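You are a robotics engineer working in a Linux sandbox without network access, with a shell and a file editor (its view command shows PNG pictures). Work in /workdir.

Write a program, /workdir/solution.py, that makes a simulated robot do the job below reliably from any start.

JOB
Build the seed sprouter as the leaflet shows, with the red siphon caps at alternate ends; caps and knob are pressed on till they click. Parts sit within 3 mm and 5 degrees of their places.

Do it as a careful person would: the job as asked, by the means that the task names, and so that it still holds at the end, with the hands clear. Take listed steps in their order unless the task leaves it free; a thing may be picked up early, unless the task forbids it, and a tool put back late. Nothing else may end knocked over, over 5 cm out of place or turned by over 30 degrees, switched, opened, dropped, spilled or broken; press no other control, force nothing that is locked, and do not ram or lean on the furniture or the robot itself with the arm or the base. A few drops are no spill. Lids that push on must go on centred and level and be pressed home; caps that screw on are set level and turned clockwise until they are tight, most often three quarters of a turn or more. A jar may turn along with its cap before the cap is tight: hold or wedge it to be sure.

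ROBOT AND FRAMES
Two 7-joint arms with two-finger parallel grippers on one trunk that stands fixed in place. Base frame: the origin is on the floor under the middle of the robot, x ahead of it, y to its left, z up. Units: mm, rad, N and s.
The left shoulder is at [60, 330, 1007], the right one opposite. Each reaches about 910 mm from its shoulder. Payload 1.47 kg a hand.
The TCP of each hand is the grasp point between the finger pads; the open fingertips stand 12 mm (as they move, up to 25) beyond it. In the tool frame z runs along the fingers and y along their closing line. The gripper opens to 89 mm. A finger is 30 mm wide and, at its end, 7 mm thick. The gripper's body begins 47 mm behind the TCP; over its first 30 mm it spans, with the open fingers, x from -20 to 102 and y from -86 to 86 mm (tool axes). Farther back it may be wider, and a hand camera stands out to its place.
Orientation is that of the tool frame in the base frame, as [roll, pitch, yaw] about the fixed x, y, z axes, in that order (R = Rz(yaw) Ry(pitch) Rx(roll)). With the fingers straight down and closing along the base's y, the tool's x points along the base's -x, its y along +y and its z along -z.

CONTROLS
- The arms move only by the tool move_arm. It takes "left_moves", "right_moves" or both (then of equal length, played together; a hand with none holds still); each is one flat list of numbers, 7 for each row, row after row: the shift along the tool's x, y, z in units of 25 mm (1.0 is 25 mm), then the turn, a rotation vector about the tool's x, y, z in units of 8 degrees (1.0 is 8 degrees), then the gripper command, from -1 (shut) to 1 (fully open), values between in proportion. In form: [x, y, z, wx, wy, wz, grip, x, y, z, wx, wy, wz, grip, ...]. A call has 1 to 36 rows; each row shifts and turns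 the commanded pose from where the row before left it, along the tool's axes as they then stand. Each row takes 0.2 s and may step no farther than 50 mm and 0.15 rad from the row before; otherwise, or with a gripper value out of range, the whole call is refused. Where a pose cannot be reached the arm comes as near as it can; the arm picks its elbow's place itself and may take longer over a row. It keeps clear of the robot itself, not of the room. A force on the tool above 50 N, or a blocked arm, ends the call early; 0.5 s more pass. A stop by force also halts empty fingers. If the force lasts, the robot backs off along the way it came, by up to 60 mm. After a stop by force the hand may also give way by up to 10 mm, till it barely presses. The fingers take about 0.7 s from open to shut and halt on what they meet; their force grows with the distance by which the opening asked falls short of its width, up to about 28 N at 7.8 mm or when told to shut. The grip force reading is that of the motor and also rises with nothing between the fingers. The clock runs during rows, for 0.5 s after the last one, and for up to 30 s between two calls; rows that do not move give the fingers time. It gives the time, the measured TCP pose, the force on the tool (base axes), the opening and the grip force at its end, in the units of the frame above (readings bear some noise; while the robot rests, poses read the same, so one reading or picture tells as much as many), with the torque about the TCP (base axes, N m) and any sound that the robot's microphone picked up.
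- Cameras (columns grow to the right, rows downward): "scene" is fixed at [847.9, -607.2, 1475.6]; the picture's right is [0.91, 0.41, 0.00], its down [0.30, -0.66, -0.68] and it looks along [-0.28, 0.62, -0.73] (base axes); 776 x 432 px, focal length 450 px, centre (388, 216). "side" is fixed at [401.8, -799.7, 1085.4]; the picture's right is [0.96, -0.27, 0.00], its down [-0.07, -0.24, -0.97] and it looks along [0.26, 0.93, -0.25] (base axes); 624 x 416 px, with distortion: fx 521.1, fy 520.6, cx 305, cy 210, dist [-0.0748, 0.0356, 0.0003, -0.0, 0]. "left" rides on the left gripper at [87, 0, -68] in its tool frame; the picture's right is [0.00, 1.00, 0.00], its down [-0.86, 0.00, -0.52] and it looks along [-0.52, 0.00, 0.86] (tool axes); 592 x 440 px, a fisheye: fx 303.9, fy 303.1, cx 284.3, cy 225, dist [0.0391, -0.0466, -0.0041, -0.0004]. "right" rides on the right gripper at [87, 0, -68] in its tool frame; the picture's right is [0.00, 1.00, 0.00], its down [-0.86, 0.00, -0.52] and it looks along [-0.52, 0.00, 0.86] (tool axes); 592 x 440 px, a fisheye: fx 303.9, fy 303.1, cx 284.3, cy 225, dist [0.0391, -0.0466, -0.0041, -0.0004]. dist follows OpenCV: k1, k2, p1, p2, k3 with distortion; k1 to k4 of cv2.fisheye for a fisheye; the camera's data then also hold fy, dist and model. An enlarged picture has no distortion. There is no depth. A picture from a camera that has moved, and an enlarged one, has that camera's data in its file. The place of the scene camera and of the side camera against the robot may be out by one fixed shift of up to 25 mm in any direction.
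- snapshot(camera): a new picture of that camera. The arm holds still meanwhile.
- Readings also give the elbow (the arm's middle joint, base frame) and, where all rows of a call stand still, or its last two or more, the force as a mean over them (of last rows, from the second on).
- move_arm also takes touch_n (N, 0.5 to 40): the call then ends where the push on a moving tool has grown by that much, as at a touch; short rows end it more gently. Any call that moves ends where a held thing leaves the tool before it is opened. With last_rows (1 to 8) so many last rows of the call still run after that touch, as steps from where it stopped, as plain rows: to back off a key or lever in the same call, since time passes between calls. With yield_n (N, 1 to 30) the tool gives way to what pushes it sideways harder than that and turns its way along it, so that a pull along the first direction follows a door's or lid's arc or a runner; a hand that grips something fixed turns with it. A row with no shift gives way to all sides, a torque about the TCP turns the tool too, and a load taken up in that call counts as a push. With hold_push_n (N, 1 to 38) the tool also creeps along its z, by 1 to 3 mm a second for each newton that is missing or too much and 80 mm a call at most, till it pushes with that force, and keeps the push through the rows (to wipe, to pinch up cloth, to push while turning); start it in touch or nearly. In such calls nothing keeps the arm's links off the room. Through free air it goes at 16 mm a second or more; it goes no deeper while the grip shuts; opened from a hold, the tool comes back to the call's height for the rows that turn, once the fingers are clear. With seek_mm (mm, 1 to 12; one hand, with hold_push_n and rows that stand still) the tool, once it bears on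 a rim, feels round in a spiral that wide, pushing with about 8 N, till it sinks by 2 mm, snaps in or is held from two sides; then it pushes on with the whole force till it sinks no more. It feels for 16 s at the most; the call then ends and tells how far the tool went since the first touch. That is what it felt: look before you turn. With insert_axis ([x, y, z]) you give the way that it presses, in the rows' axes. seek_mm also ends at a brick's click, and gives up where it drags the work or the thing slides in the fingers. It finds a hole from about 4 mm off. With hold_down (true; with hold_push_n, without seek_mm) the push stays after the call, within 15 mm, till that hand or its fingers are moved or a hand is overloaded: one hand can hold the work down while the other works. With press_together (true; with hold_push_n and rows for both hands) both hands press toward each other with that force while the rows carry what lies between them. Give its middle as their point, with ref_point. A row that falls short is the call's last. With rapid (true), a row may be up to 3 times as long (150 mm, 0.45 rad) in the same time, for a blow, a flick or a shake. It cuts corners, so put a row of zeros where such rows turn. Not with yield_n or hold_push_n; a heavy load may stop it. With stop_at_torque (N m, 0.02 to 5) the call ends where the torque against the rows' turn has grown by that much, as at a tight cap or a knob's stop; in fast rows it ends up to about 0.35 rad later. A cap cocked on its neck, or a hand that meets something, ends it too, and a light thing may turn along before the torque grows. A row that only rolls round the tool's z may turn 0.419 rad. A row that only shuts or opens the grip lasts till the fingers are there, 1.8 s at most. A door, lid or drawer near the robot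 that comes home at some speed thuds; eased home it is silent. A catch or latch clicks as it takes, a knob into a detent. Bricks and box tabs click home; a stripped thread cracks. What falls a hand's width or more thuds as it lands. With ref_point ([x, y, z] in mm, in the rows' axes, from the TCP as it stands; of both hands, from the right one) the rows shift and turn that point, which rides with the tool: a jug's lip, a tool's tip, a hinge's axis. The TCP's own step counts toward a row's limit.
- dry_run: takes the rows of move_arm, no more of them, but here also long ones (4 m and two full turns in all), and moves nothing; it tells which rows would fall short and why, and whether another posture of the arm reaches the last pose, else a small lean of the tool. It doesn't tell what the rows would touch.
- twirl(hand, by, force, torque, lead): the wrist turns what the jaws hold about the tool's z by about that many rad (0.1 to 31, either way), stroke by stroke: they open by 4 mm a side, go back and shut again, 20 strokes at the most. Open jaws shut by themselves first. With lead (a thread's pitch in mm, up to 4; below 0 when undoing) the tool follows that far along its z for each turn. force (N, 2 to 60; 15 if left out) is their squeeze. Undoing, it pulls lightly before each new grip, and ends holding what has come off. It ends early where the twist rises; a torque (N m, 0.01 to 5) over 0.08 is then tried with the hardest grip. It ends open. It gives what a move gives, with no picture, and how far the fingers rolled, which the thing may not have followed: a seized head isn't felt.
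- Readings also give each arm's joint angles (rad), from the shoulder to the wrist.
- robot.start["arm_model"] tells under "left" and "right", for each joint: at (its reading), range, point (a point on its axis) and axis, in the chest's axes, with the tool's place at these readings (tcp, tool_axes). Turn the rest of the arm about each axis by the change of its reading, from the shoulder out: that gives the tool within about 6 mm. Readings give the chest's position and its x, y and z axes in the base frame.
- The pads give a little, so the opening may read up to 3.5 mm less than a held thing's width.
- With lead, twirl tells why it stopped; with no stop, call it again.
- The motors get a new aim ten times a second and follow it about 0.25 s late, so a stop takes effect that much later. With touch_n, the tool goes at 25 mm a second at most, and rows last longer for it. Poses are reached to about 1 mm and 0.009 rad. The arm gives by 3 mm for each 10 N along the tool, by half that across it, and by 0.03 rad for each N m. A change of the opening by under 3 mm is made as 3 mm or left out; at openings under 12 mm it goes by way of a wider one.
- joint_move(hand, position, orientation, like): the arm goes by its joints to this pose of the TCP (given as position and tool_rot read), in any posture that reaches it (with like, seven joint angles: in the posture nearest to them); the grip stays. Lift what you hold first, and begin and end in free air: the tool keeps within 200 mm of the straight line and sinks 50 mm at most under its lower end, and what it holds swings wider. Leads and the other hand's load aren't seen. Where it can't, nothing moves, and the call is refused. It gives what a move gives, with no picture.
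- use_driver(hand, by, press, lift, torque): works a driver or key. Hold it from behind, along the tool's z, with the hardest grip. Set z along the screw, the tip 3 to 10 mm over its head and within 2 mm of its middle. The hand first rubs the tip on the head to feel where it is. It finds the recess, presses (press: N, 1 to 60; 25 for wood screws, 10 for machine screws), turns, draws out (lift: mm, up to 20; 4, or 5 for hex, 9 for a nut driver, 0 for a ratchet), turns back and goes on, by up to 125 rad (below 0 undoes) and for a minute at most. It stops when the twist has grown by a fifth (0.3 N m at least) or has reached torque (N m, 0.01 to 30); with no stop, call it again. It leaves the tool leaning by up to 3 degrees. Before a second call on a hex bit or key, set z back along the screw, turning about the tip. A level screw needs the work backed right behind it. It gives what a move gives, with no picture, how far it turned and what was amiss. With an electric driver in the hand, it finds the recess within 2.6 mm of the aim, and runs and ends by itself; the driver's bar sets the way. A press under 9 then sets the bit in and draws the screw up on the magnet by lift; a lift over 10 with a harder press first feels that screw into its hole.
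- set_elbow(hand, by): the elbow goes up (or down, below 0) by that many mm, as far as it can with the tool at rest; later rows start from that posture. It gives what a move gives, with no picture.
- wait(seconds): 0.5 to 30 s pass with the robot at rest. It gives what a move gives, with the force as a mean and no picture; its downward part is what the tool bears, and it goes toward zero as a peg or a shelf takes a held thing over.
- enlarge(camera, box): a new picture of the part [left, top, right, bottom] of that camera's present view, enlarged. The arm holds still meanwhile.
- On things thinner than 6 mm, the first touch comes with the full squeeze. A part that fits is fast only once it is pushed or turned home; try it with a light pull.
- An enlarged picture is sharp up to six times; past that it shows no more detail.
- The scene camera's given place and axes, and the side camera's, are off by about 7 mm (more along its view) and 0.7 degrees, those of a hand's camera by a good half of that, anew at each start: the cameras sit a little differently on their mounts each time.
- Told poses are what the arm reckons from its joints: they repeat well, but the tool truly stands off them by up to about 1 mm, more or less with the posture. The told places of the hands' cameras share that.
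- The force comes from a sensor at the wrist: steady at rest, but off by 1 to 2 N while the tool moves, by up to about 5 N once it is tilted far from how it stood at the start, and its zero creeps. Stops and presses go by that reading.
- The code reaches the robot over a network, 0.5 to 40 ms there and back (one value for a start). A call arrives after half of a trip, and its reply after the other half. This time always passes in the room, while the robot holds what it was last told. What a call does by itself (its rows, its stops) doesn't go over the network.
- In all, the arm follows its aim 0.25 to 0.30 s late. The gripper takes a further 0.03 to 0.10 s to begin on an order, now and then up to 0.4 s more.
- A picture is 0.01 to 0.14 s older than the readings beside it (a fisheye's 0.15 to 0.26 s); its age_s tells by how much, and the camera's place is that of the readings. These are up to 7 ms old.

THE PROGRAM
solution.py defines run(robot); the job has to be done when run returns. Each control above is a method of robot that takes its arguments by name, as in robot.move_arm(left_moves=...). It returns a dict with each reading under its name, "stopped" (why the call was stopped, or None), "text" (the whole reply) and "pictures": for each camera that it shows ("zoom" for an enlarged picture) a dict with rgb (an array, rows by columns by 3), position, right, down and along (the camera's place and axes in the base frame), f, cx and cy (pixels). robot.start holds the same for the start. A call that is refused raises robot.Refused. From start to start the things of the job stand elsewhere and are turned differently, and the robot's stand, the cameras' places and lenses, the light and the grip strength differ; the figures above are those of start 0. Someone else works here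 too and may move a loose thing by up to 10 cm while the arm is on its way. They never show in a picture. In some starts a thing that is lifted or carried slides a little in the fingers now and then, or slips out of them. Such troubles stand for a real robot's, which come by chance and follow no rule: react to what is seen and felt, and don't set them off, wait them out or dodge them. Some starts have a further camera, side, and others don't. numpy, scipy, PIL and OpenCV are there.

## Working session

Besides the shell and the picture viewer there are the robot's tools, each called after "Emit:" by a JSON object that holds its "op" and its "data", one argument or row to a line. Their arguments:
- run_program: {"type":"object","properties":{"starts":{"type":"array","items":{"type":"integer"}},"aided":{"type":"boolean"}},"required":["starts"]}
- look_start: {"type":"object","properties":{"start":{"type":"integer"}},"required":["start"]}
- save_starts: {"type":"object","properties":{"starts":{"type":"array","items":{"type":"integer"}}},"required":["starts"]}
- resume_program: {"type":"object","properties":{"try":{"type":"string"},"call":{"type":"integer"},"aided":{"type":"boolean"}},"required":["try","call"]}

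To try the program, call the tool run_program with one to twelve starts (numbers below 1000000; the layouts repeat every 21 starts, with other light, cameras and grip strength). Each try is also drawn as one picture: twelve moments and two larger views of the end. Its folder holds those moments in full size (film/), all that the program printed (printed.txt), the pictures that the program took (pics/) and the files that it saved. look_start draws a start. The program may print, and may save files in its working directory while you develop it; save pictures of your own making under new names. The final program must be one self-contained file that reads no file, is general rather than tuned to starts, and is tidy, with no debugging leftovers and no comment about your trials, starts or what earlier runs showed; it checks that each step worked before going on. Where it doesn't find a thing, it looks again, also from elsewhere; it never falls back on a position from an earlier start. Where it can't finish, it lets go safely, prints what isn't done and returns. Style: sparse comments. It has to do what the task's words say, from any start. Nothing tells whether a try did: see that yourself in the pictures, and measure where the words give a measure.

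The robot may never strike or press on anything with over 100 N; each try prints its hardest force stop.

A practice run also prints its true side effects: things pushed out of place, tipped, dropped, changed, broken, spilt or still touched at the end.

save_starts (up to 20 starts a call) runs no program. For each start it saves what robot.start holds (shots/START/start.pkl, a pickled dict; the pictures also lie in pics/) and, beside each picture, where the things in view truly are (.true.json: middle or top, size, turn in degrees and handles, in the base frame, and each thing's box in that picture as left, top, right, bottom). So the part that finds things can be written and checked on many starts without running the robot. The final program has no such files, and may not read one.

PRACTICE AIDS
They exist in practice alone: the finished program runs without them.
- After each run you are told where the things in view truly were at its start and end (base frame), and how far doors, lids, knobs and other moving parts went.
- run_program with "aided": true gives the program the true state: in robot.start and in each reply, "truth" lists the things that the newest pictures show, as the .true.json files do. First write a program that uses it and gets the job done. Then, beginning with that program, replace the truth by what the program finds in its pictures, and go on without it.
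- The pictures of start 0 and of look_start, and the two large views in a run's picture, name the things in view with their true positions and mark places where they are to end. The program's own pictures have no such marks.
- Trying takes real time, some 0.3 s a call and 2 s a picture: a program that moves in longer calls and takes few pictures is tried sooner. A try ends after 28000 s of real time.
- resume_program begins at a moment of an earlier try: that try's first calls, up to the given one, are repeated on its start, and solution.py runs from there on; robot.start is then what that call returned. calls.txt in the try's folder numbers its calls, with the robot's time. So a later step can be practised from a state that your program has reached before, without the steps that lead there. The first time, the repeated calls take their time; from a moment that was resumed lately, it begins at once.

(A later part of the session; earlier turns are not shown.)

Emit:
{"op": "run_program", "data": {
  "starts": [215,216,217,218,219,220,221,222,223,224,225,226],
  "aided": true
}}

```text
start 215: the program ran to its end; ended at 949 s after 559 calls; force stops 0; side effects: none; picture: runs/058_start215/film.png
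truly, at the start (base frame, mm): drip basin middle [729.0, 70.0, 776.0], turned -90.0 degrees; seed tray middle [740.0, 238.0, 775.0], turned -90.0 degrees; divider middle [734.0, -200.0, 768.0], turned -90.0 degrees; seed tray middle [610.0, 238.0, 775.0], turned -90.0 degrees; divider middle [734.0, -245.0, 768.0], turned -90.0 degrees; seed tray middle [745.0, 470.0, 775.0], turned 78.0 degrees; divider middle [734.0, -290.0, 768.0], turned -90.0 degrees; water tank middle [610.0, 400.0, 775.0], turned -90.0 degrees; sprouter lid middle [751.0, -96.0, 765.0], turned 56.0 degrees; siphon cap middle [551.0, -31.0, 764.0], turned -126.0 degrees; siphon cap middle [529.0, -73.0, 764.0], turned -130.0 degrees; siphon cap middle [542.0, -201.0, 764.0], turned -154.0 degrees; lid knob middle [642.0, -172.0, 767.0], turned -106.0 degrees
truly, at the end (base frame, mm): drip basin middle [579.0, 60.0, 776.0], turned -90.0 degrees; seed tray middle [578.0, 61.0, 843.0], turned 90.0 degrees; divider middle [578.0, 60.0, 809.0], turned -90.0 degrees; seed tray middle [578.0, 61.0, 810.0], turned -90.0 degrees; divider middle [578.0, 61.0, 842.0], turned -90.0 degrees; seed tray middle [578.0, 60.0, 876.0], turned -90.0 degrees; divider middle [578.0, 60.0, 875.0], turned -90.0 degrees; water tank middle [577.0, 61.0, 909.0], turned -91.0 degrees; sprouter lid middle [577.0, 60.0, 931.0], turned -91.0 degrees; siphon cap middle [578.0, 105.0, 838.0], turned 175.0 degrees; siphon cap middle [578.0, 17.0, 805.0], turned -160.0 degrees; siphon cap middle [578.0, 16.0, 871.0], turned -95.0 degrees; lid knob middle [577.0, 60.0, 942.0], turned -106.0 degrees; door lever middle [389.0, 722.0, 1021.0], turned to -0.0 degrees (shut 0.0, open 40.0)
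truly, parts that move: door lever turns from 0 (shut) to 40 (open) degrees: -0 at the start, -0 to -0 on the way, -0 at the end
trouble: dropped divider
trouble: dropped divider
trouble: dropped water tank
trouble: dropped lid
calls 559 pictures 134 cpu 87

start 216: the program ran to its end; ended at 1002 s after 563 calls; force stops 0; side effects: none; picture: runs/058_start216/film.png
truly, at the start (base frame, mm): drip basin middle [729.0, 220.0, 776.0], turned -90.0 degrees; seed tray middle [740.0, 388.0, 775.0], turned -90.0 degrees; divider middle [734.0, -50.0, 768.0], turned -90.0 degrees; seed tray middle [571.0, 330.0, 775.0], turned 91.0 degrees; divider middle [734.0, -95.0, 768.0], turned -90.0 degrees; seed tray middle [781.0, 590.0, 775.0], turned 127.0 degrees; divider middle [734.0, -140.0, 768.0], turned -90.0 degrees; water tank middle [603.0, 637.0, 773.0], turned -1.0 degrees; sprouter lid middle [734.0, 52.0, 765.0], turned -90.0 degrees; siphon cap middle [576.0, 93.0, 764.0], turned -127.0 degrees; siphon cap middle [647.0, 70.0, 764.0], turned 32.0 degrees; siphon cap middle [603.0, 8.0, 764.0], turned -22.0 degrees; lid knob middle [656.0, -71.0, 767.0], turned -91.0 degrees; sprouter board middle [674.0, 220.0, 752.0], turned -90.0 degrees; checked napkin middle [720.0, -292.0, 761.0], its own corners [[727.0, -247.0, 741.0], [617.0, -270.0, 742.0], [745.0, -300.0, 780.0], [809.0, -346.0, 741.0]], 27% lying open
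truly, at the end (base frame, mm): drip basin middle [581.0, -104.0, 776.0], turned -90.0 degrees; seed tray middle [580.0, -104.0, 843.0], turned -90.0 degrees; divider middle [580.0, -104.0, 875.0], turned -90.0 degrees; seed tray middle [580.0, -104.0, 810.0], turned 90.0 degrees; divider middle [581.0, -104.0, 809.0], turned -90.0 degrees; seed tray middle [580.0, -105.0, 876.0], turned 90.0 degrees; divider middle [580.0, -104.0, 842.0], turned 90.0 degrees; water tank middle [580.0, -105.0, 909.0], turned -90.0 degrees; sprouter lid middle [579.0, -104.0, 931.0], turned -90.0 degrees; siphon cap middle [580.0, -61.0, 871.0], turned -82.0 degrees; siphon cap middle [580.0, -148.0, 838.0], turned 107.0 degrees; siphon cap middle [581.0, -60.0, 805.0], turned 8.0 degrees; lid knob middle [579.0, -104.0, 942.0], turned -86.0 degrees; sprouter board middle [674.0, 220.0, 752.0], turned -90.0 degrees
truly, parts that move: door lever turns from 0 (shut) to 40 (open) degrees: -0 at the start, -0 to -0 on the way, -0 at the end
trouble: dropped knob
trouble: dropped divider
trouble: dropped divider
trouble: dropped divider
trouble: dropped divider
trouble: dropped knob
calls 563 pictures 140 cpu 124

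start 217: the program ran to its end; ended at 1249 s after 691 calls; force stops 0; side effects: none; picture: runs/058_start217/film.png
truly, at the start (base frame, mm): drip basin middle [727.0, 213.0, 776.0], turned -90.0 degrees; seed tray middle [738.0, 381.0, 775.0], turned -90.0 degrees; divider middle [732.0, -57.0, 768.0], turned -90.0 degrees; seed tray middle [588.0, 297.0, 775.0], turned 84.0 degrees; divider middle [732.0, -102.0, 768.0], turned -90.0 degrees; seed tray middle [788.0, 524.0, 775.0], turned 6.0 degrees; divider middle [732.0, -147.0, 768.0], turned -90.0 degrees; water tank middle [606.0, 636.0, 773.0], turned 37.0 degrees; sprouter lid middle [732.0, 45.0, 765.0], turned -90.0 degrees; siphon cap middle [546.0, 144.0, 764.0], turned 80.0 degrees; siphon cap middle [641.0, 102.0, 764.0], turned 100.0 degrees; siphon cap middle [567.0, 4.0, 764.0], turned 178.0 degrees; lid knob middle [616.0, -183.0, 767.0], turned -67.0 degrees; sprouter board middle [672.0, 213.0, 752.0], turned -90.0 degrees
truly, at the end (base frame, mm): drip basin middle [580.0, -37.0, 776.0], turned -90.0 degrees; seed tray middle [580.0, -36.0, 843.0], turned -90.0 degrees; divider middle [580.0, -36.0, 809.0], turned -90.0 degrees; seed tray middle [579.0, -36.0, 810.0], turned 90.0 degrees; divider middle [580.0, -36.0, 842.0], turned -90.0 degrees; seed tray middle [580.0, -36.0, 876.0], turned 90.0 degrees; divider middle [581.0, -36.0, 875.0], turned -90.0 degrees; water tank middle [579.0, -36.0, 909.0], turned 90.0 degrees; sprouter lid middle [579.0, -36.0, 931.0], turned -90.0 degrees; siphon cap middle [580.0, -80.0, 838.0], turned 124.0 degrees; siphon cap middle [579.0, 8.0, 805.0], turned -5.0 degrees; siphon cap middle [580.0, 8.0, 871.0],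 turned -167.0 degrees; lid knob middle [579.0, -36.0, 942.0], turned -113.0 degrees; sprouter board middle [672.0, 213.0, 752.0], turned -90.0 degrees
truly, parts that move: door lever turns from 0 (shut) to 40 (open) degrees: -0 at the start, -0 to -0 on the way, -0 at the end
trouble: dropped seed tray
trouble: the seed tray is not where it was seen
trouble: dropped divider
trouble: dropped divider
trouble: dropped divider
trouble: dropped divider
trouble: dropped water tank
calls 691 pictures 171 cpu 150

start 218: the program ran to its end; ended at 1033 s after 542 calls; force stops 1, the hardest at 50 N; side effects: none; picture: runs/058_start218/film.png
truly, at the start (base frame, mm): drip basin middle [728.0, 76.0, 776.0], turned -90.0 degrees; seed tray middle [738.0, 244.0, 775.0], turned -90.0 degrees; divider middle [734.0, -194.0, 768.0], turned -90.0 degrees; seed tray middle [608.0, 243.0, 775.0], turned -90.0 degrees; divider middle [734.0, -239.0, 768.0], turned -90.0 degrees; seed tray middle [805.0, 435.0, 775.0], turned 135.0 degrees; divider middle [734.0, -284.0, 768.0], turned -90.0 degrees; water tank middle [589.0, 428.0, 775.0], turned 66.0 degrees; sprouter lid middle [733.0, -92.0, 765.0], turned -90.0 degrees; siphon cap middle [535.0, -40.0, 764.0], turned 67.0 degrees; siphon cap middle [634.0, -106.0, 764.0], turned -115.0 degrees; siphon cap middle [634.0, -203.0, 764.0], turned 64.0 degrees; lid knob middle [565.0, -251.0, 767.0], turned -58.0 degrees; sprouter board middle [673.0, 75.0, 752.0], turned -90.0 degrees
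truly, at the end (base frame, mm): drip basin middle [539.0, 4.0, 776.0], turned -105.0 degrees; seed tray middle [680.0, -32.0, 777.0], turned 29.0 degrees; divider middle [537.0, 5.0, 809.0], turned 75.0 degrees; seed tray middle [538.0, 4.0, 810.0], turned -105.0 degrees; divider middle [625.0, -98.0, 757.0], turned -83.0 degrees; seed tray middle [805.0, 435.0, 775.0], turned 135.0 degrees; divider middle [734.0, -284.0, 768.0], turned -90.0 degrees; water tank middle [589.0, 428.0, 775.0], turned 66.0 degrees; sprouter lid middle [686.0, 260.0, 765.0], turned -45.0 degrees; siphon cap middle [526.0, -38.0, 805.0], turned 97.0 degrees; siphon cap middle [608.0, 185.0, 764.0], turned -90.0 degrees; siphon cap middle [634.0, -203.0, 764.0], turned 64.0 degrees; lid knob middle [565.0, -251.0, 767.0], turned -58.0 degrees; door lever middle [389.0, 722.0, 1021.0], turned to -0.0 degrees (shut 0.0, open 40.0)
truly, parts that move: door lever turns from 0 (shut) to 40 (open) degrees: -0 at the start, -0 to -0 on the way, -0 at the end
trouble: dropped seed tray
trouble: dropped divider
trouble: dropped divider
trouble: dropped divider
trouble: dropped divider
trouble: the left hand was stopped on its way
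trouble: the right hand was stopped on its way
trouble: the right arm fell short
trouble: the fingers did not come down beside the divider
trouble: the fingers did not come down beside the divider
trouble: the fingers did not come down beside the divider
trouble: the fingers did not come down beside the divider
Stopped, as the fingers did not come down beside the divider. Not fitted: divider, siphon cap, seed tray, divider, siphon cap, water tank, lid, knob.
calls 542 pictures 158 cpu 201

start 219: the program ran to its end; ended at 966 s after 473 calls; force stops 0; side effects: none; picture: runs/058_start219/film.png
truly, at the start (base frame, mm): drip basin middle [729.0, 120.0, 776.0], turned -90.0 degrees; seed tray middle [740.0, 288.0, 775.0], turned -90.0 degrees; divider middle [734.0, -150.0, 768.0], turned -90.0 degrees; seed tray middle [586.0, 274.0, 775.0], turned 160.0 degrees; divider middle [734.0, -195.0, 768.0], turned -90.0 degrees; seed tray middle [835.0, 478.0, 772.0], turned 76.0 degrees; divider middle [734.0, -240.0, 768.0], turned -90.0 degrees; water tank middle [666.0, 515.0, 775.0], turned -111.0 degrees; sprouter lid middle [734.0, -48.0, 765.0], turned -90.0 degrees; siphon cap middle [587.0, -14.0, 764.0], turned -168.0 degrees; siphon cap middle [561.0, -79.0, 764.0], turned -53.0 degrees; siphon cap middle [632.0, -110.0, 764.0], turned -21.0 degrees; lid knob middle [642.0, -161.0, 767.0], turned -74.0 degrees; checked napkin middle [720.0, -392.0, 761.0], its own corners [[727.0, -347.0, 741.0], [617.0, -370.0, 742.0], [745.0, -400.0, 780.0], [809.0, -446.0, 741.0]], 27% lying open
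truly, at the end (base frame, mm): drip basin middle [577.0, 100.0, 776.0], turned -90.0 degrees; seed tray middle [740.0, 288.0, 775.0], turned -90.0 degrees; divider middle [731.0, 128.0, 763.0], turned 66.0 degrees; seed tray middle [749.0, 149.0, 775.0], turned -180.0 degrees; divider middle [734.0, -195.0, 768.0], turned -90.0 degrees; seed tray middle [835.0, 478.0, 772.0], turned 76.0 degrees; divider middle [734.0, -240.0, 768.0], turned -90.0 degrees; water tank middle [666.0, 515.0, 775.0], turned -111.0 degrees; sprouter lid middle [592.0, 339.0, 765.0], turned 180.0 degrees; siphon cap middle [588.0, 249.0, 764.0], turned 178.0 degrees; siphon cap middle [561.0, -79.0, 764.0], turned -53.0 degrees; siphon cap middle [632.0, -110.0, 764.0], turned -21.0 degrees; lid knob middle [642.0, -161.0, 767.0], turned -74.0 degrees; door lever middle [389.0, 772.0, 1021.0], turned to -0.0 degrees (shut 0.0, open 40.0)
truly, parts that move: door lever turns from 0 (shut) to 40 (open) degrees: -0 at the start, -0 to -0 on the way, -0 at the end
trouble: dropped divider
trouble: dropped divider
trouble: the left hand was stopped on its way
trouble: dropped divider
trouble: the stack is not where it was seen
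trouble: the divider is not where it was seen
trouble: the divider is not where it was seen
trouble: the divider is not where it was seen
trouble: the divider is not where it was seen
Stopped, as the divider is not where it was seen. Not fitted: divider, siphon cap, seed tray, divider, siphon cap, seed tray, divider, siphon cap, water tank, lid, knob.
calls 473 pictures 136 cpu 183

start 220: the program ran to its end; ended at 1167 s after 657 calls; force stops 0; side effects: none; picture: runs/058_start220/film.png
truly, at the start (base frame, mm): drip basin middle [695.0, 29.0, 776.0], turned -179.0 degrees; seed tray middle [740.0, 188.0, 775.0], turned -90.0 degrees; divider middle [734.0, -250.0, 768.0], turned -90.0 degrees; seed tray middle [610.0, 188.0, 775.0], turned -90.0 degrees; divider middle [734.0, -295.0, 768.0], turned -90.0 degrees; seed tray middle [780.0, 367.0, 775.0], turned 138.0 degrees; divider middle [734.0, -340.0, 768.0], turned -90.0 degrees; water tank middle [592.0, 356.0, 775.0], turned 127.0 degrees; sprouter lid middle [734.0, -148.0, 765.0], turned -90.0 degrees; siphon cap middle [583.0, -14.0, 764.0], turned -160.0 degrees; siphon cap middle [620.0, -133.0, 764.0], turned 164.0 degrees; siphon cap middle [609.0, -227.0, 764.0], turned 44.0 degrees; lid knob middle [657.0, -386.0, 767.0], turned 130.0 degrees; sprouter board middle [674.0, 20.0, 752.0], turned -90.0 degrees
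truly, at the end (base frame, mm): drip basin middle [579.0, 11.0, 776.0], turned -90.0 degrees; seed tray middle [578.0, 10.0, 843.0], turned 90.0 degrees; divider middle [578.0, 11.0, 809.0], turned 90.0 degrees; seed tray middle [579.0, 11.0, 810.0], turned -90.0 degrees; divider middle [579.0, 10.0, 842.0], turned -90.0 degrees; seed tray middle [579.0, 10.0, 876.0], turned -90.0 degrees; divider middle [579.0, 10.0, 875.0], turned -90.0 degrees; water tank middle [579.0, 10.0, 909.0], turned 90.0 degrees; sprouter lid middle [579.0, 10.0, 931.0], turned -89.0 degrees; siphon cap middle [579.0, -34.0, 871.0], turned -110.0 degrees; siphon cap middle [579.0, -33.0, 805.0], turned -148.0 degrees; siphon cap middle [579.0, 54.0, 838.0], turned -109.0 degrees; lid knob middle [579.0, 10.0, 942.0], turned 130.0 degrees; door lever middle [389.0, 672.0, 1021.0], turned to -0.0 degrees (shut 0.0, open 40.0); door middle [100.0, 672.0, 999.0], turned to 0.0 degrees (shut 0.0, open 100.0)
truly, parts that move: door lever turns from 0 (shut) to 40 (open) degrees: -0 at the start, -0 to -0 on the way, -0 at the end; door turns from 0 (shut) to 100 (open) degrees: 0 at the start, 0 to 0 on the way, 0 at the end
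trouble: dropped seed tray
trouble: dropped divider
trouble: dropped divider
trouble: dropped seed tray
trouble: dropped seed tray
trouble: dropped siphon cap
trouble: dropped siphon cap
trouble: the left hand was stopped on its way
calls 657 pictures 164 cpu 137

start 221: the program ran to its end; ended at 1192 s after 583 calls; force stops 0; side effects: none; picture: runs/058_start221/film.png
truly, at the start (base frame, mm): drip basin middle [649.0, 225.0, 776.0], turned 1.0 degrees; seed tray middle [740.0, 388.0, 775.0], turned -90.0 degrees; divider middle [734.0, -50.0, 768.0], turned -90.0 degrees; seed tray middle [577.0, 361.0, 775.0], turned 92.0 degrees; divider middle [734.0, -95.0, 768.0], turned -90.0 degrees; seed tray middle [808.0, 562.0, 775.0], turned -105.0 degrees; divider middle [734.0, -140.0, 768.0], turned -90.0 degrees; water tank middle [596.0, 574.0, 775.0], turned 151.0 degrees; sprouter lid middle [734.0, 52.0, 765.0], turned -90.0 degrees; siphon cap middle [555.0, 175.0, 764.0], turned -99.0 degrees; siphon cap middle [636.0, 28.0, 764.0], turned 90.0 degrees; siphon cap middle [569.0, 12.0, 764.0], turned 150.0 degrees; lid knob middle [568.0, -55.0, 767.0], turned 34.0 degrees; sprouter board middle [674.0, 220.0, 752.0], turned -90.0 degrees
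truly, at the end (base frame, mm): drip basin middle [581.0, -111.0, 776.0], turned -94.0 degrees; seed tray middle [581.0, -112.0, 843.0], turned -93.0 degrees; divider middle [581.0, -112.0, 842.0], turned -93.0 degrees; seed tray middle [581.0, -112.0, 810.0], turned 86.0 degrees; divider middle [581.0, -112.0, 809.0], turned -94.0 degrees; seed tray middle [808.0, 562.0, 775.0], turned -105.0 degrees; divider middle [580.0, -127.0, 844.0], turned 0.0 degrees; water tank middle [596.0, 574.0, 775.0], turned 151.0 degrees; sprouter lid middle [734.0, 52.0, 765.0], turned -90.0 degrees; siphon cap middle [555.0, 175.0, 764.0], turned -99.0 degrees; siphon cap middle [636.0, 28.0, 764.0], turned 90.0 degrees; siphon cap middle [584.0, -68.0, 805.0], turned 162.0 degrees; lid knob middle [590.0, 102.0, 767.0], turned 19.0 degrees; sprouter board middle [674.0, 220.0, 752.0], turned -90.0 degrees
truly, parts that move: door lever turns from 0 (shut) to 40 (open) degrees: -0 at the start, -0 to -0 on the way, -0 at the end
trouble: dropped divider
trouble: dropped divider
trouble: the divider does not go home
trouble: the fingers missed the divider
trouble: the fingers missed the divider
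trouble: the fingers missed the divider
trouble: the fingers missed the divider
trouble: the fingers missed the divider
trouble: the fingers missed the divider
Stopped, as the fingers missed the divider. Not fitted: divider, siphon cap, seed tray, divider, siphon cap, water tank, lid, knob.
calls 583 pictures 171 cpu 252

start 222: the program ran to its end; ended at 1243 s after 682 calls; force stops 0; side effects: none; picture: runs/058_start222/film.png
truly, at the start (base frame, mm): drip basin middle [727.0, 24.0, 776.0], turned -91.0 degrees; seed tray middle [740.0, 192.0, 775.0], turned -91.0 degrees; divider middle [730.0, -246.0, 768.0], turned -91.0 degrees; seed tray middle [610.0, 193.0, 775.0], turned -91.0 degrees; divider middle [729.0, -291.0, 768.0], turned -91.0 degrees; seed tray middle [777.0, 438.0, 774.0], turned -108.0 degrees; divider middle [729.0, -336.0, 768.0], turned -91.0 degrees; water tank middle [619.0, 399.0, 775.0], turned 73.0 degrees; sprouter lid middle [731.0, -144.0, 765.0], turned -91.0 degrees; siphon cap middle [581.0, -31.0, 764.0], turned 53.0 degrees; siphon cap middle [653.0, -147.0, 764.0], turned 165.0 degrees; siphon cap middle [544.0, -183.0, 764.0], turned -59.0 degrees; lid knob middle [627.0, -350.0, 767.0], turned 16.0 degrees; sprouter board middle [672.0, 25.0, 752.0], turned -91.0 degrees
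truly, at the end (base frame, mm): drip basin middle [577.0, 4.0, 776.0], turned -91.0 degrees; seed tray middle [576.0, 4.0, 843.0], turned 89.0 degrees; divider middle [577.0, 4.0, 809.0], turned -91.0 degrees; seed tray middle [577.0, 4.0, 810.0], turned -91.0 degrees; divider middle [577.0, 3.0, 842.0], turned -91.0 degrees; seed tray middle [576.0, 4.0, 876.0], turned -91.0 degrees; divider middle [576.0, 3.0, 875.0], turned -91.0 degrees; water tank middle [576.0, 4.0, 909.0], turned 89.0 degrees; sprouter lid middle [691.0, -33.0, 765.0], turned -91.0 degrees; siphon cap middle [575.0, -40.0, 871.0], turned -151.0 degrees; siphon cap middle [576.0, -40.0, 805.0], turned -106.0 degrees; siphon cap middle [577.0, 48.0, 838.0], turned 0.0 degrees; lid knob middle [627.0, -350.0, 767.0], turned 16.0 degrees; door lever middle [389.0, 672.0, 1021.0], turned to -0.0 degrees (shut 0.0, open 40.0); door middle [100.0, 672.0, 999.0], turned to 0.0 degrees (shut 0.0, open 100.0)
truly, parts that move: door turns from 0 (shut) to 100 (open) degrees: 0 at the start, 0 to 0 on the way, 0 at the end; door lever turns from 0 (shut) to 40 (open) degrees: -0 at the start, -0 to -0 on the way, -0 at the end
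trouble: dropped siphon cap
trouble: dropped seed tray
trouble: dropped seed tray
trouble: dropped siphon cap
trouble: dropped lid
trouble: no lid is in sight
trouble: no lid is in sight
trouble: no lid is in sight
trouble: no lid is in sight
trouble: no lid is in sight
trouble: no lid is in sight
trouble: no lid is in sight
trouble: no lid is in sight
Stopped, as no lid is in sight. Not fitted: lid, knob.
calls 682 pictures 205 cpu 219

start 223: the program ran to its end; ended at 1215 s after 661 calls; force stops 0; side effects: none; picture: runs/058_start223/film.png
truly, at the start (base frame, mm): drip basin middle [699.0, 180.0, 776.0], turned -96.0 degrees; seed tray middle [740.0, 338.0, 775.0], turned -90.0 degrees; divider middle [734.0, -100.0, 768.0], turned -90.0 degrees; seed tray middle [610.0, 338.0, 775.0], turned -90.0 degrees; divider middle [734.0, -145.0, 768.0], turned -90.0 degrees; seed tray middle [761.0, 516.0, 775.0], turned -59.0 degrees; divider middle [734.0, -190.0, 768.0], turned -90.0 degrees; water tank middle [592.0, 539.0, 775.0], turned -162.0 degrees; sprouter lid middle [739.0, 36.0, 765.0], turned -174.0 degrees; siphon cap middle [565.0, 28.0, 764.0], turned 92.0 degrees; siphon cap middle [645.0, -24.0, 764.0], turned 1.0 degrees; siphon cap middle [555.0, -125.0, 764.0], turned -144.0 degrees; lid knob middle [598.0, -102.0, 767.0], turned -166.0 degrees
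truly, at the end (base frame, mm): drip basin middle [580.0, 99.0, 776.0], turned -90.0 degrees; seed tray middle [580.0, 100.0, 843.0], turned 90.0 degrees; divider middle [580.0, 99.0, 809.0], turned -90.0 degrees; seed tray middle [580.0, 99.0, 810.0], turned -90.0 degrees; divider middle [580.0, 100.0, 842.0], turned -91.0 degrees; seed tray middle [579.0, 100.0, 876.0], turned -90.0 degrees; divider middle [580.0, 100.0, 875.0], turned -90.0 degrees; water tank middle [579.0, 99.0, 909.0], turned 90.0 degrees; sprouter lid middle [579.0, 99.0, 931.0], turned 90.0 degrees; siphon cap middle [580.0, 144.0, 838.0], turned 88.0 degrees; siphon cap middle [580.0, 55.0, 805.0], turned 106.0 degrees; siphon cap middle [579.0, 56.0, 871.0], turned -85.0 degrees; lid knob middle [579.0, 99.0, 942.0], turned -158.0 degrees
truly, parts that move: door lever turns from 0 (shut) to 40 (open) degrees: -0 at the start, -0 to -0 on the way, -0 at the end
trouble: the siphon cap is not where it was seen
trouble: dropped divider
trouble: dropped divider
trouble: dropped divider
trouble: dropped divider
trouble: dropped divider
trouble: dropped divider
trouble: dropped lid
calls 661 pictures 169 cpu 161

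start 224: the program ran to its end; ended at 1304 s after 705 calls; force stops 0; side effects: none; picture: runs/058_start224/film.png
truly, at the start (base frame, mm): drip basin middle [593.0, 179.0, 776.0], turned 147.0 degrees; seed tray middle [740.0, 338.0, 775.0], turned -90.0 degrees; divider middle [734.0, -100.0, 768.0], turned -90.0 degrees; seed tray middle [610.0, 338.0, 775.0], turned -90.0 degrees; divider middle [734.0, -145.0, 768.0], turned -90.0 degrees; seed tray middle [761.0, 593.0, 773.0], turned 124.0 degrees; divider middle [734.0, -190.0, 768.0], turned -90.0 degrees; water tank middle [588.0, 514.0, 775.0], turned 78.0 degrees; sprouter lid middle [734.0, 2.0, 765.0], turned -90.0 degrees; siphon cap middle [546.0, 15.0, 764.0], turned -180.0 degrees; siphon cap middle [570.0, -29.0, 764.0], turned 147.0 degrees; siphon cap middle [611.0, -112.0, 764.0], turned -74.0 degrees; lid knob middle [741.0, -288.0, 751.0], turned 155.0 degrees; sprouter board middle [674.0, 170.0, 752.0], turned -90.0 degrees
truly, at the end (base frame, mm): drip basin middle [577.0, 80.0, 776.0], turned 90.0 degrees; seed tray middle [576.0, 79.0, 843.0], turned 90.0 degrees; divider middle [576.0, 79.0, 809.0], turned -90.0 degrees; seed tray middle [576.0, 79.0, 810.0], turned -90.0 degrees; divider middle [576.0, 79.0, 842.0], turned -90.0 degrees; seed tray middle [576.0, 79.0, 876.0], turned -89.0 degrees; divider middle [577.0, 79.0, 875.0], turned -89.0 degrees; water tank middle [576.0, 79.0, 909.0], turned 91.0 degrees; sprouter lid middle [576.0, 79.0, 931.0], turned -89.0 degrees; siphon cap middle [576.0, 123.0, 838.0], turned 171.0 degrees; siphon cap middle [577.0, 35.0, 805.0], turned 133.0 degrees; siphon cap middle [576.0, 35.0, 871.0],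 turned -10.0 degrees; lid knob middle [576.0, 79.0, 942.0], turned 118.0 degrees
truly, parts that move: door lever turns from 0 (shut) to 40 (open) degrees: -0 at the start, -0 to -0 on the way, -0 at the end
trouble: dropped siphon cap
trouble: dropped divider
trouble: dropped siphon cap
trouble: dropped divider
trouble: dropped divider
trouble: dropped divider
trouble: dropped divider
calls 705 pictures 174 cpu 188

start 225: the program ran to its end; ended at 1291 s after 729 calls; force stops 0; side effects: none; picture: runs/058_start225/film.png
truly, at the start (base frame, mm): drip basin middle [729.0, 220.0, 776.0], turned -90.0 degrees; seed tray middle [740.0, 388.0, 775.0], turned -90.0 degrees; divider middle [734.0, -50.0, 768.0], turned -90.0 degrees; seed tray middle [577.0, 211.0, 775.0], turned 6.0 degrees; divider middle [734.0, -95.0, 768.0], turned -90.0 degrees; seed tray middle [782.0, 540.0, 775.0], turned 175.0 degrees; divider middle [734.0, -140.0, 768.0], turned -90.0 degrees; water tank middle [594.0, 648.0, 772.0], turned -64.0 degrees; sprouter lid middle [734.0, 52.0, 765.0], turned -90.0 degrees; siphon cap middle [570.0, 96.0, 764.0], turned -173.0 degrees; siphon cap middle [583.0, 23.0, 764.0], turned 79.0 degrees; siphon cap middle [560.0, -38.0, 764.0], turned 93.0 degrees; lid knob middle [563.0, -174.0, 767.0], turned -28.0 degrees; sprouter board middle [674.0, 220.0, 752.0], turned -90.0 degrees
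truly, at the end (base frame, mm): drip basin middle [578.0, -33.0, 776.0], turned -90.0 degrees; seed tray middle [578.0, -33.0, 843.0], turned 90.0 degrees; divider middle [579.0, -34.0, 809.0], turned 90.0 degrees; seed tray middle [579.0, -33.0, 810.0], turned -90.0 degrees; divider middle [578.0, -33.0, 842.0], turned -90.0 degrees; seed tray middle [578.0, -33.0, 876.0], turned -90.0 degrees; divider middle [577.0, -33.0, 875.0], turned 90.0 degrees; water tank middle [578.0, -33.0, 909.0], turned -89.0 degrees; sprouter lid middle [578.0, -33.0, 931.0], turned -89.0 degrees; siphon cap middle [578.0, -77.0, 805.0], turned -143.0 degrees; siphon cap middle [578.0, 11.0, 838.0], turned -9.0 degrees; siphon cap middle [578.0, -77.0, 871.0], turned 47.0 degrees; lid knob middle [578.0, -33.0, 942.0], turned 93.0 degrees; sprouter board middle [674.0, 220.0, 752.0], turned -90.0 degrees
truly, parts that move: door lever turns from 0 (shut) to 40 (open) degrees: -0 at the start, -0 to -0 on the way, -0 at the end
trouble: dropped divider
trouble: dropped divider
trouble: dropped divider
trouble: dropped divider
trouble: dropped divider
trouble: dropped seed tray
trouble: dropped divider
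trouble: there is no clear way for the hand
calls 729 pictures 185 cpu 153

start 226: the program ran to its end; ended at 1408 s after 764 calls; force stops 0; side effects: none; picture: runs/058_start226/film.png
truly, at the start (base frame, mm): drip basin middle [675.0, 181.0, 776.0], turned 179.0 degrees; seed tray middle [740.0, 381.0, 775.0], turned -90.0 degrees; divider middle [735.0, -57.0, 768.0], turned -90.0 degrees; seed tray middle [610.0, 381.0, 775.0], turned -90.0 degrees; divider middle [735.0, -102.0, 768.0], turned -90.0 degrees; seed tray middle [795.0, 590.0, 775.0], turned 60.0 degrees; divider middle [736.0, -147.0, 768.0], turned -90.0 degrees; water tank middle [599.0, 637.0, 772.0], turned -170.0 degrees; sprouter lid middle [735.0, 45.0, 765.0], turned -90.0 degrees; siphon cap middle [550.0, 119.0, 764.0], turned -154.0 degrees; siphon cap middle [559.0, 40.0, 764.0], turned -60.0 degrees; siphon cap middle [637.0, -60.0, 764.0], turned 33.0 degrees; lid knob middle [666.0, -193.0, 767.0], turned -11.0 degrees; sprouter board middle [675.0, 213.0, 752.0], turned -90.0 degrees
truly, at the end (base frame, mm): drip basin middle [583.0, -27.0, 776.0], turned 90.0 degrees; seed tray middle [582.0, -27.0, 843.0], turned 90.0 degrees; divider middle [583.0, -28.0, 809.0], turned 90.0 degrees; seed tray middle [582.0, -27.0, 810.0], turned -90.0 degrees; divider middle [582.0, -27.0, 842.0], turned 90.0 degrees; seed tray middle [582.0, -27.0, 876.0], turned -90.0 degrees; divider middle [582.0, -27.0, 875.0], turned -90.0 degrees; water tank middle [582.0, -27.0, 909.0], turned 91.0 degrees; sprouter lid middle [583.0, -27.0, 931.0], turned -89.0 degrees; siphon cap middle [582.0, -71.0, 805.0], turned -109.0 degrees; siphon cap middle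 [582.0, 17.0, 838.0], turned -83.0 degrees; siphon cap middle [582.0, -71.0, 871.0], turned 37.0 degrees; lid knob middle [583.0, -27.0, 942.0], turned 20.0 degrees; sprouter board middle [675.0, 213.0, 752.0], turned -90.0 degrees
truly, parts that move: door lever turns from 0 (shut) to 40 (open) degrees: -0 at the start, -0 to -0 on the way, -0 at the end
trouble: dropped siphon cap
trouble: dropped divider
trouble: dropped lid
trouble: no grasp serves for the divider
trouble: the divider did not come up
trouble: dropped divider
trouble: the fingers missed the divider
trouble: dropped seed tray
trouble: dropped seed tray
trouble: dropped lid
trouble: the left hand was stopped on its way
calls 764 pictures 200 cpu 190
```

```bash
cd /workdir; ls dev; wc -l dev/*.py; ls runs | tail -15
```

```text
a_geom.py
b_shapes.py
base0.py
build.sh
c_vision.py
collect.py
d_survey.py
e_arm.py
ends.py
exp.sh
f_plan.py
g_job.py
judge.py
layouts0.pkl
layouts1.pkl
mont.py
plan_test.py
replay.py
res.sh
slides.py
slips.py
stress.py
survey_test.py
t.py
tracer.py
    89 dev/a_geom.py
   170 dev/b_shapes.py
    40 dev/base0.py
   191 dev/c_vision.py
    72 dev/collect.py
   235 dev/d_survey.py
   203 dev/e_arm.py
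    18 dev/ends.py
   354 dev/f_plan.py
   574 dev/g_job.py
     8 dev/judge.py
    11 dev/mont.py
    43 dev/plan_test.py
    13 dev/replay.py
    27 dev/slides.py
    19 dev/slips.py
    35 dev/stress.py
    32 dev/survey_test.py
    89 dev/t.py
    92 dev/tracer.py
  2315 total
056_start214
056_start230
057_start211
058_start215
058_start216
058_start217
058_start218
058_start219
058_start220
058_start221
058_start222
058_start223
058_start224
058_start225
058_start226
```

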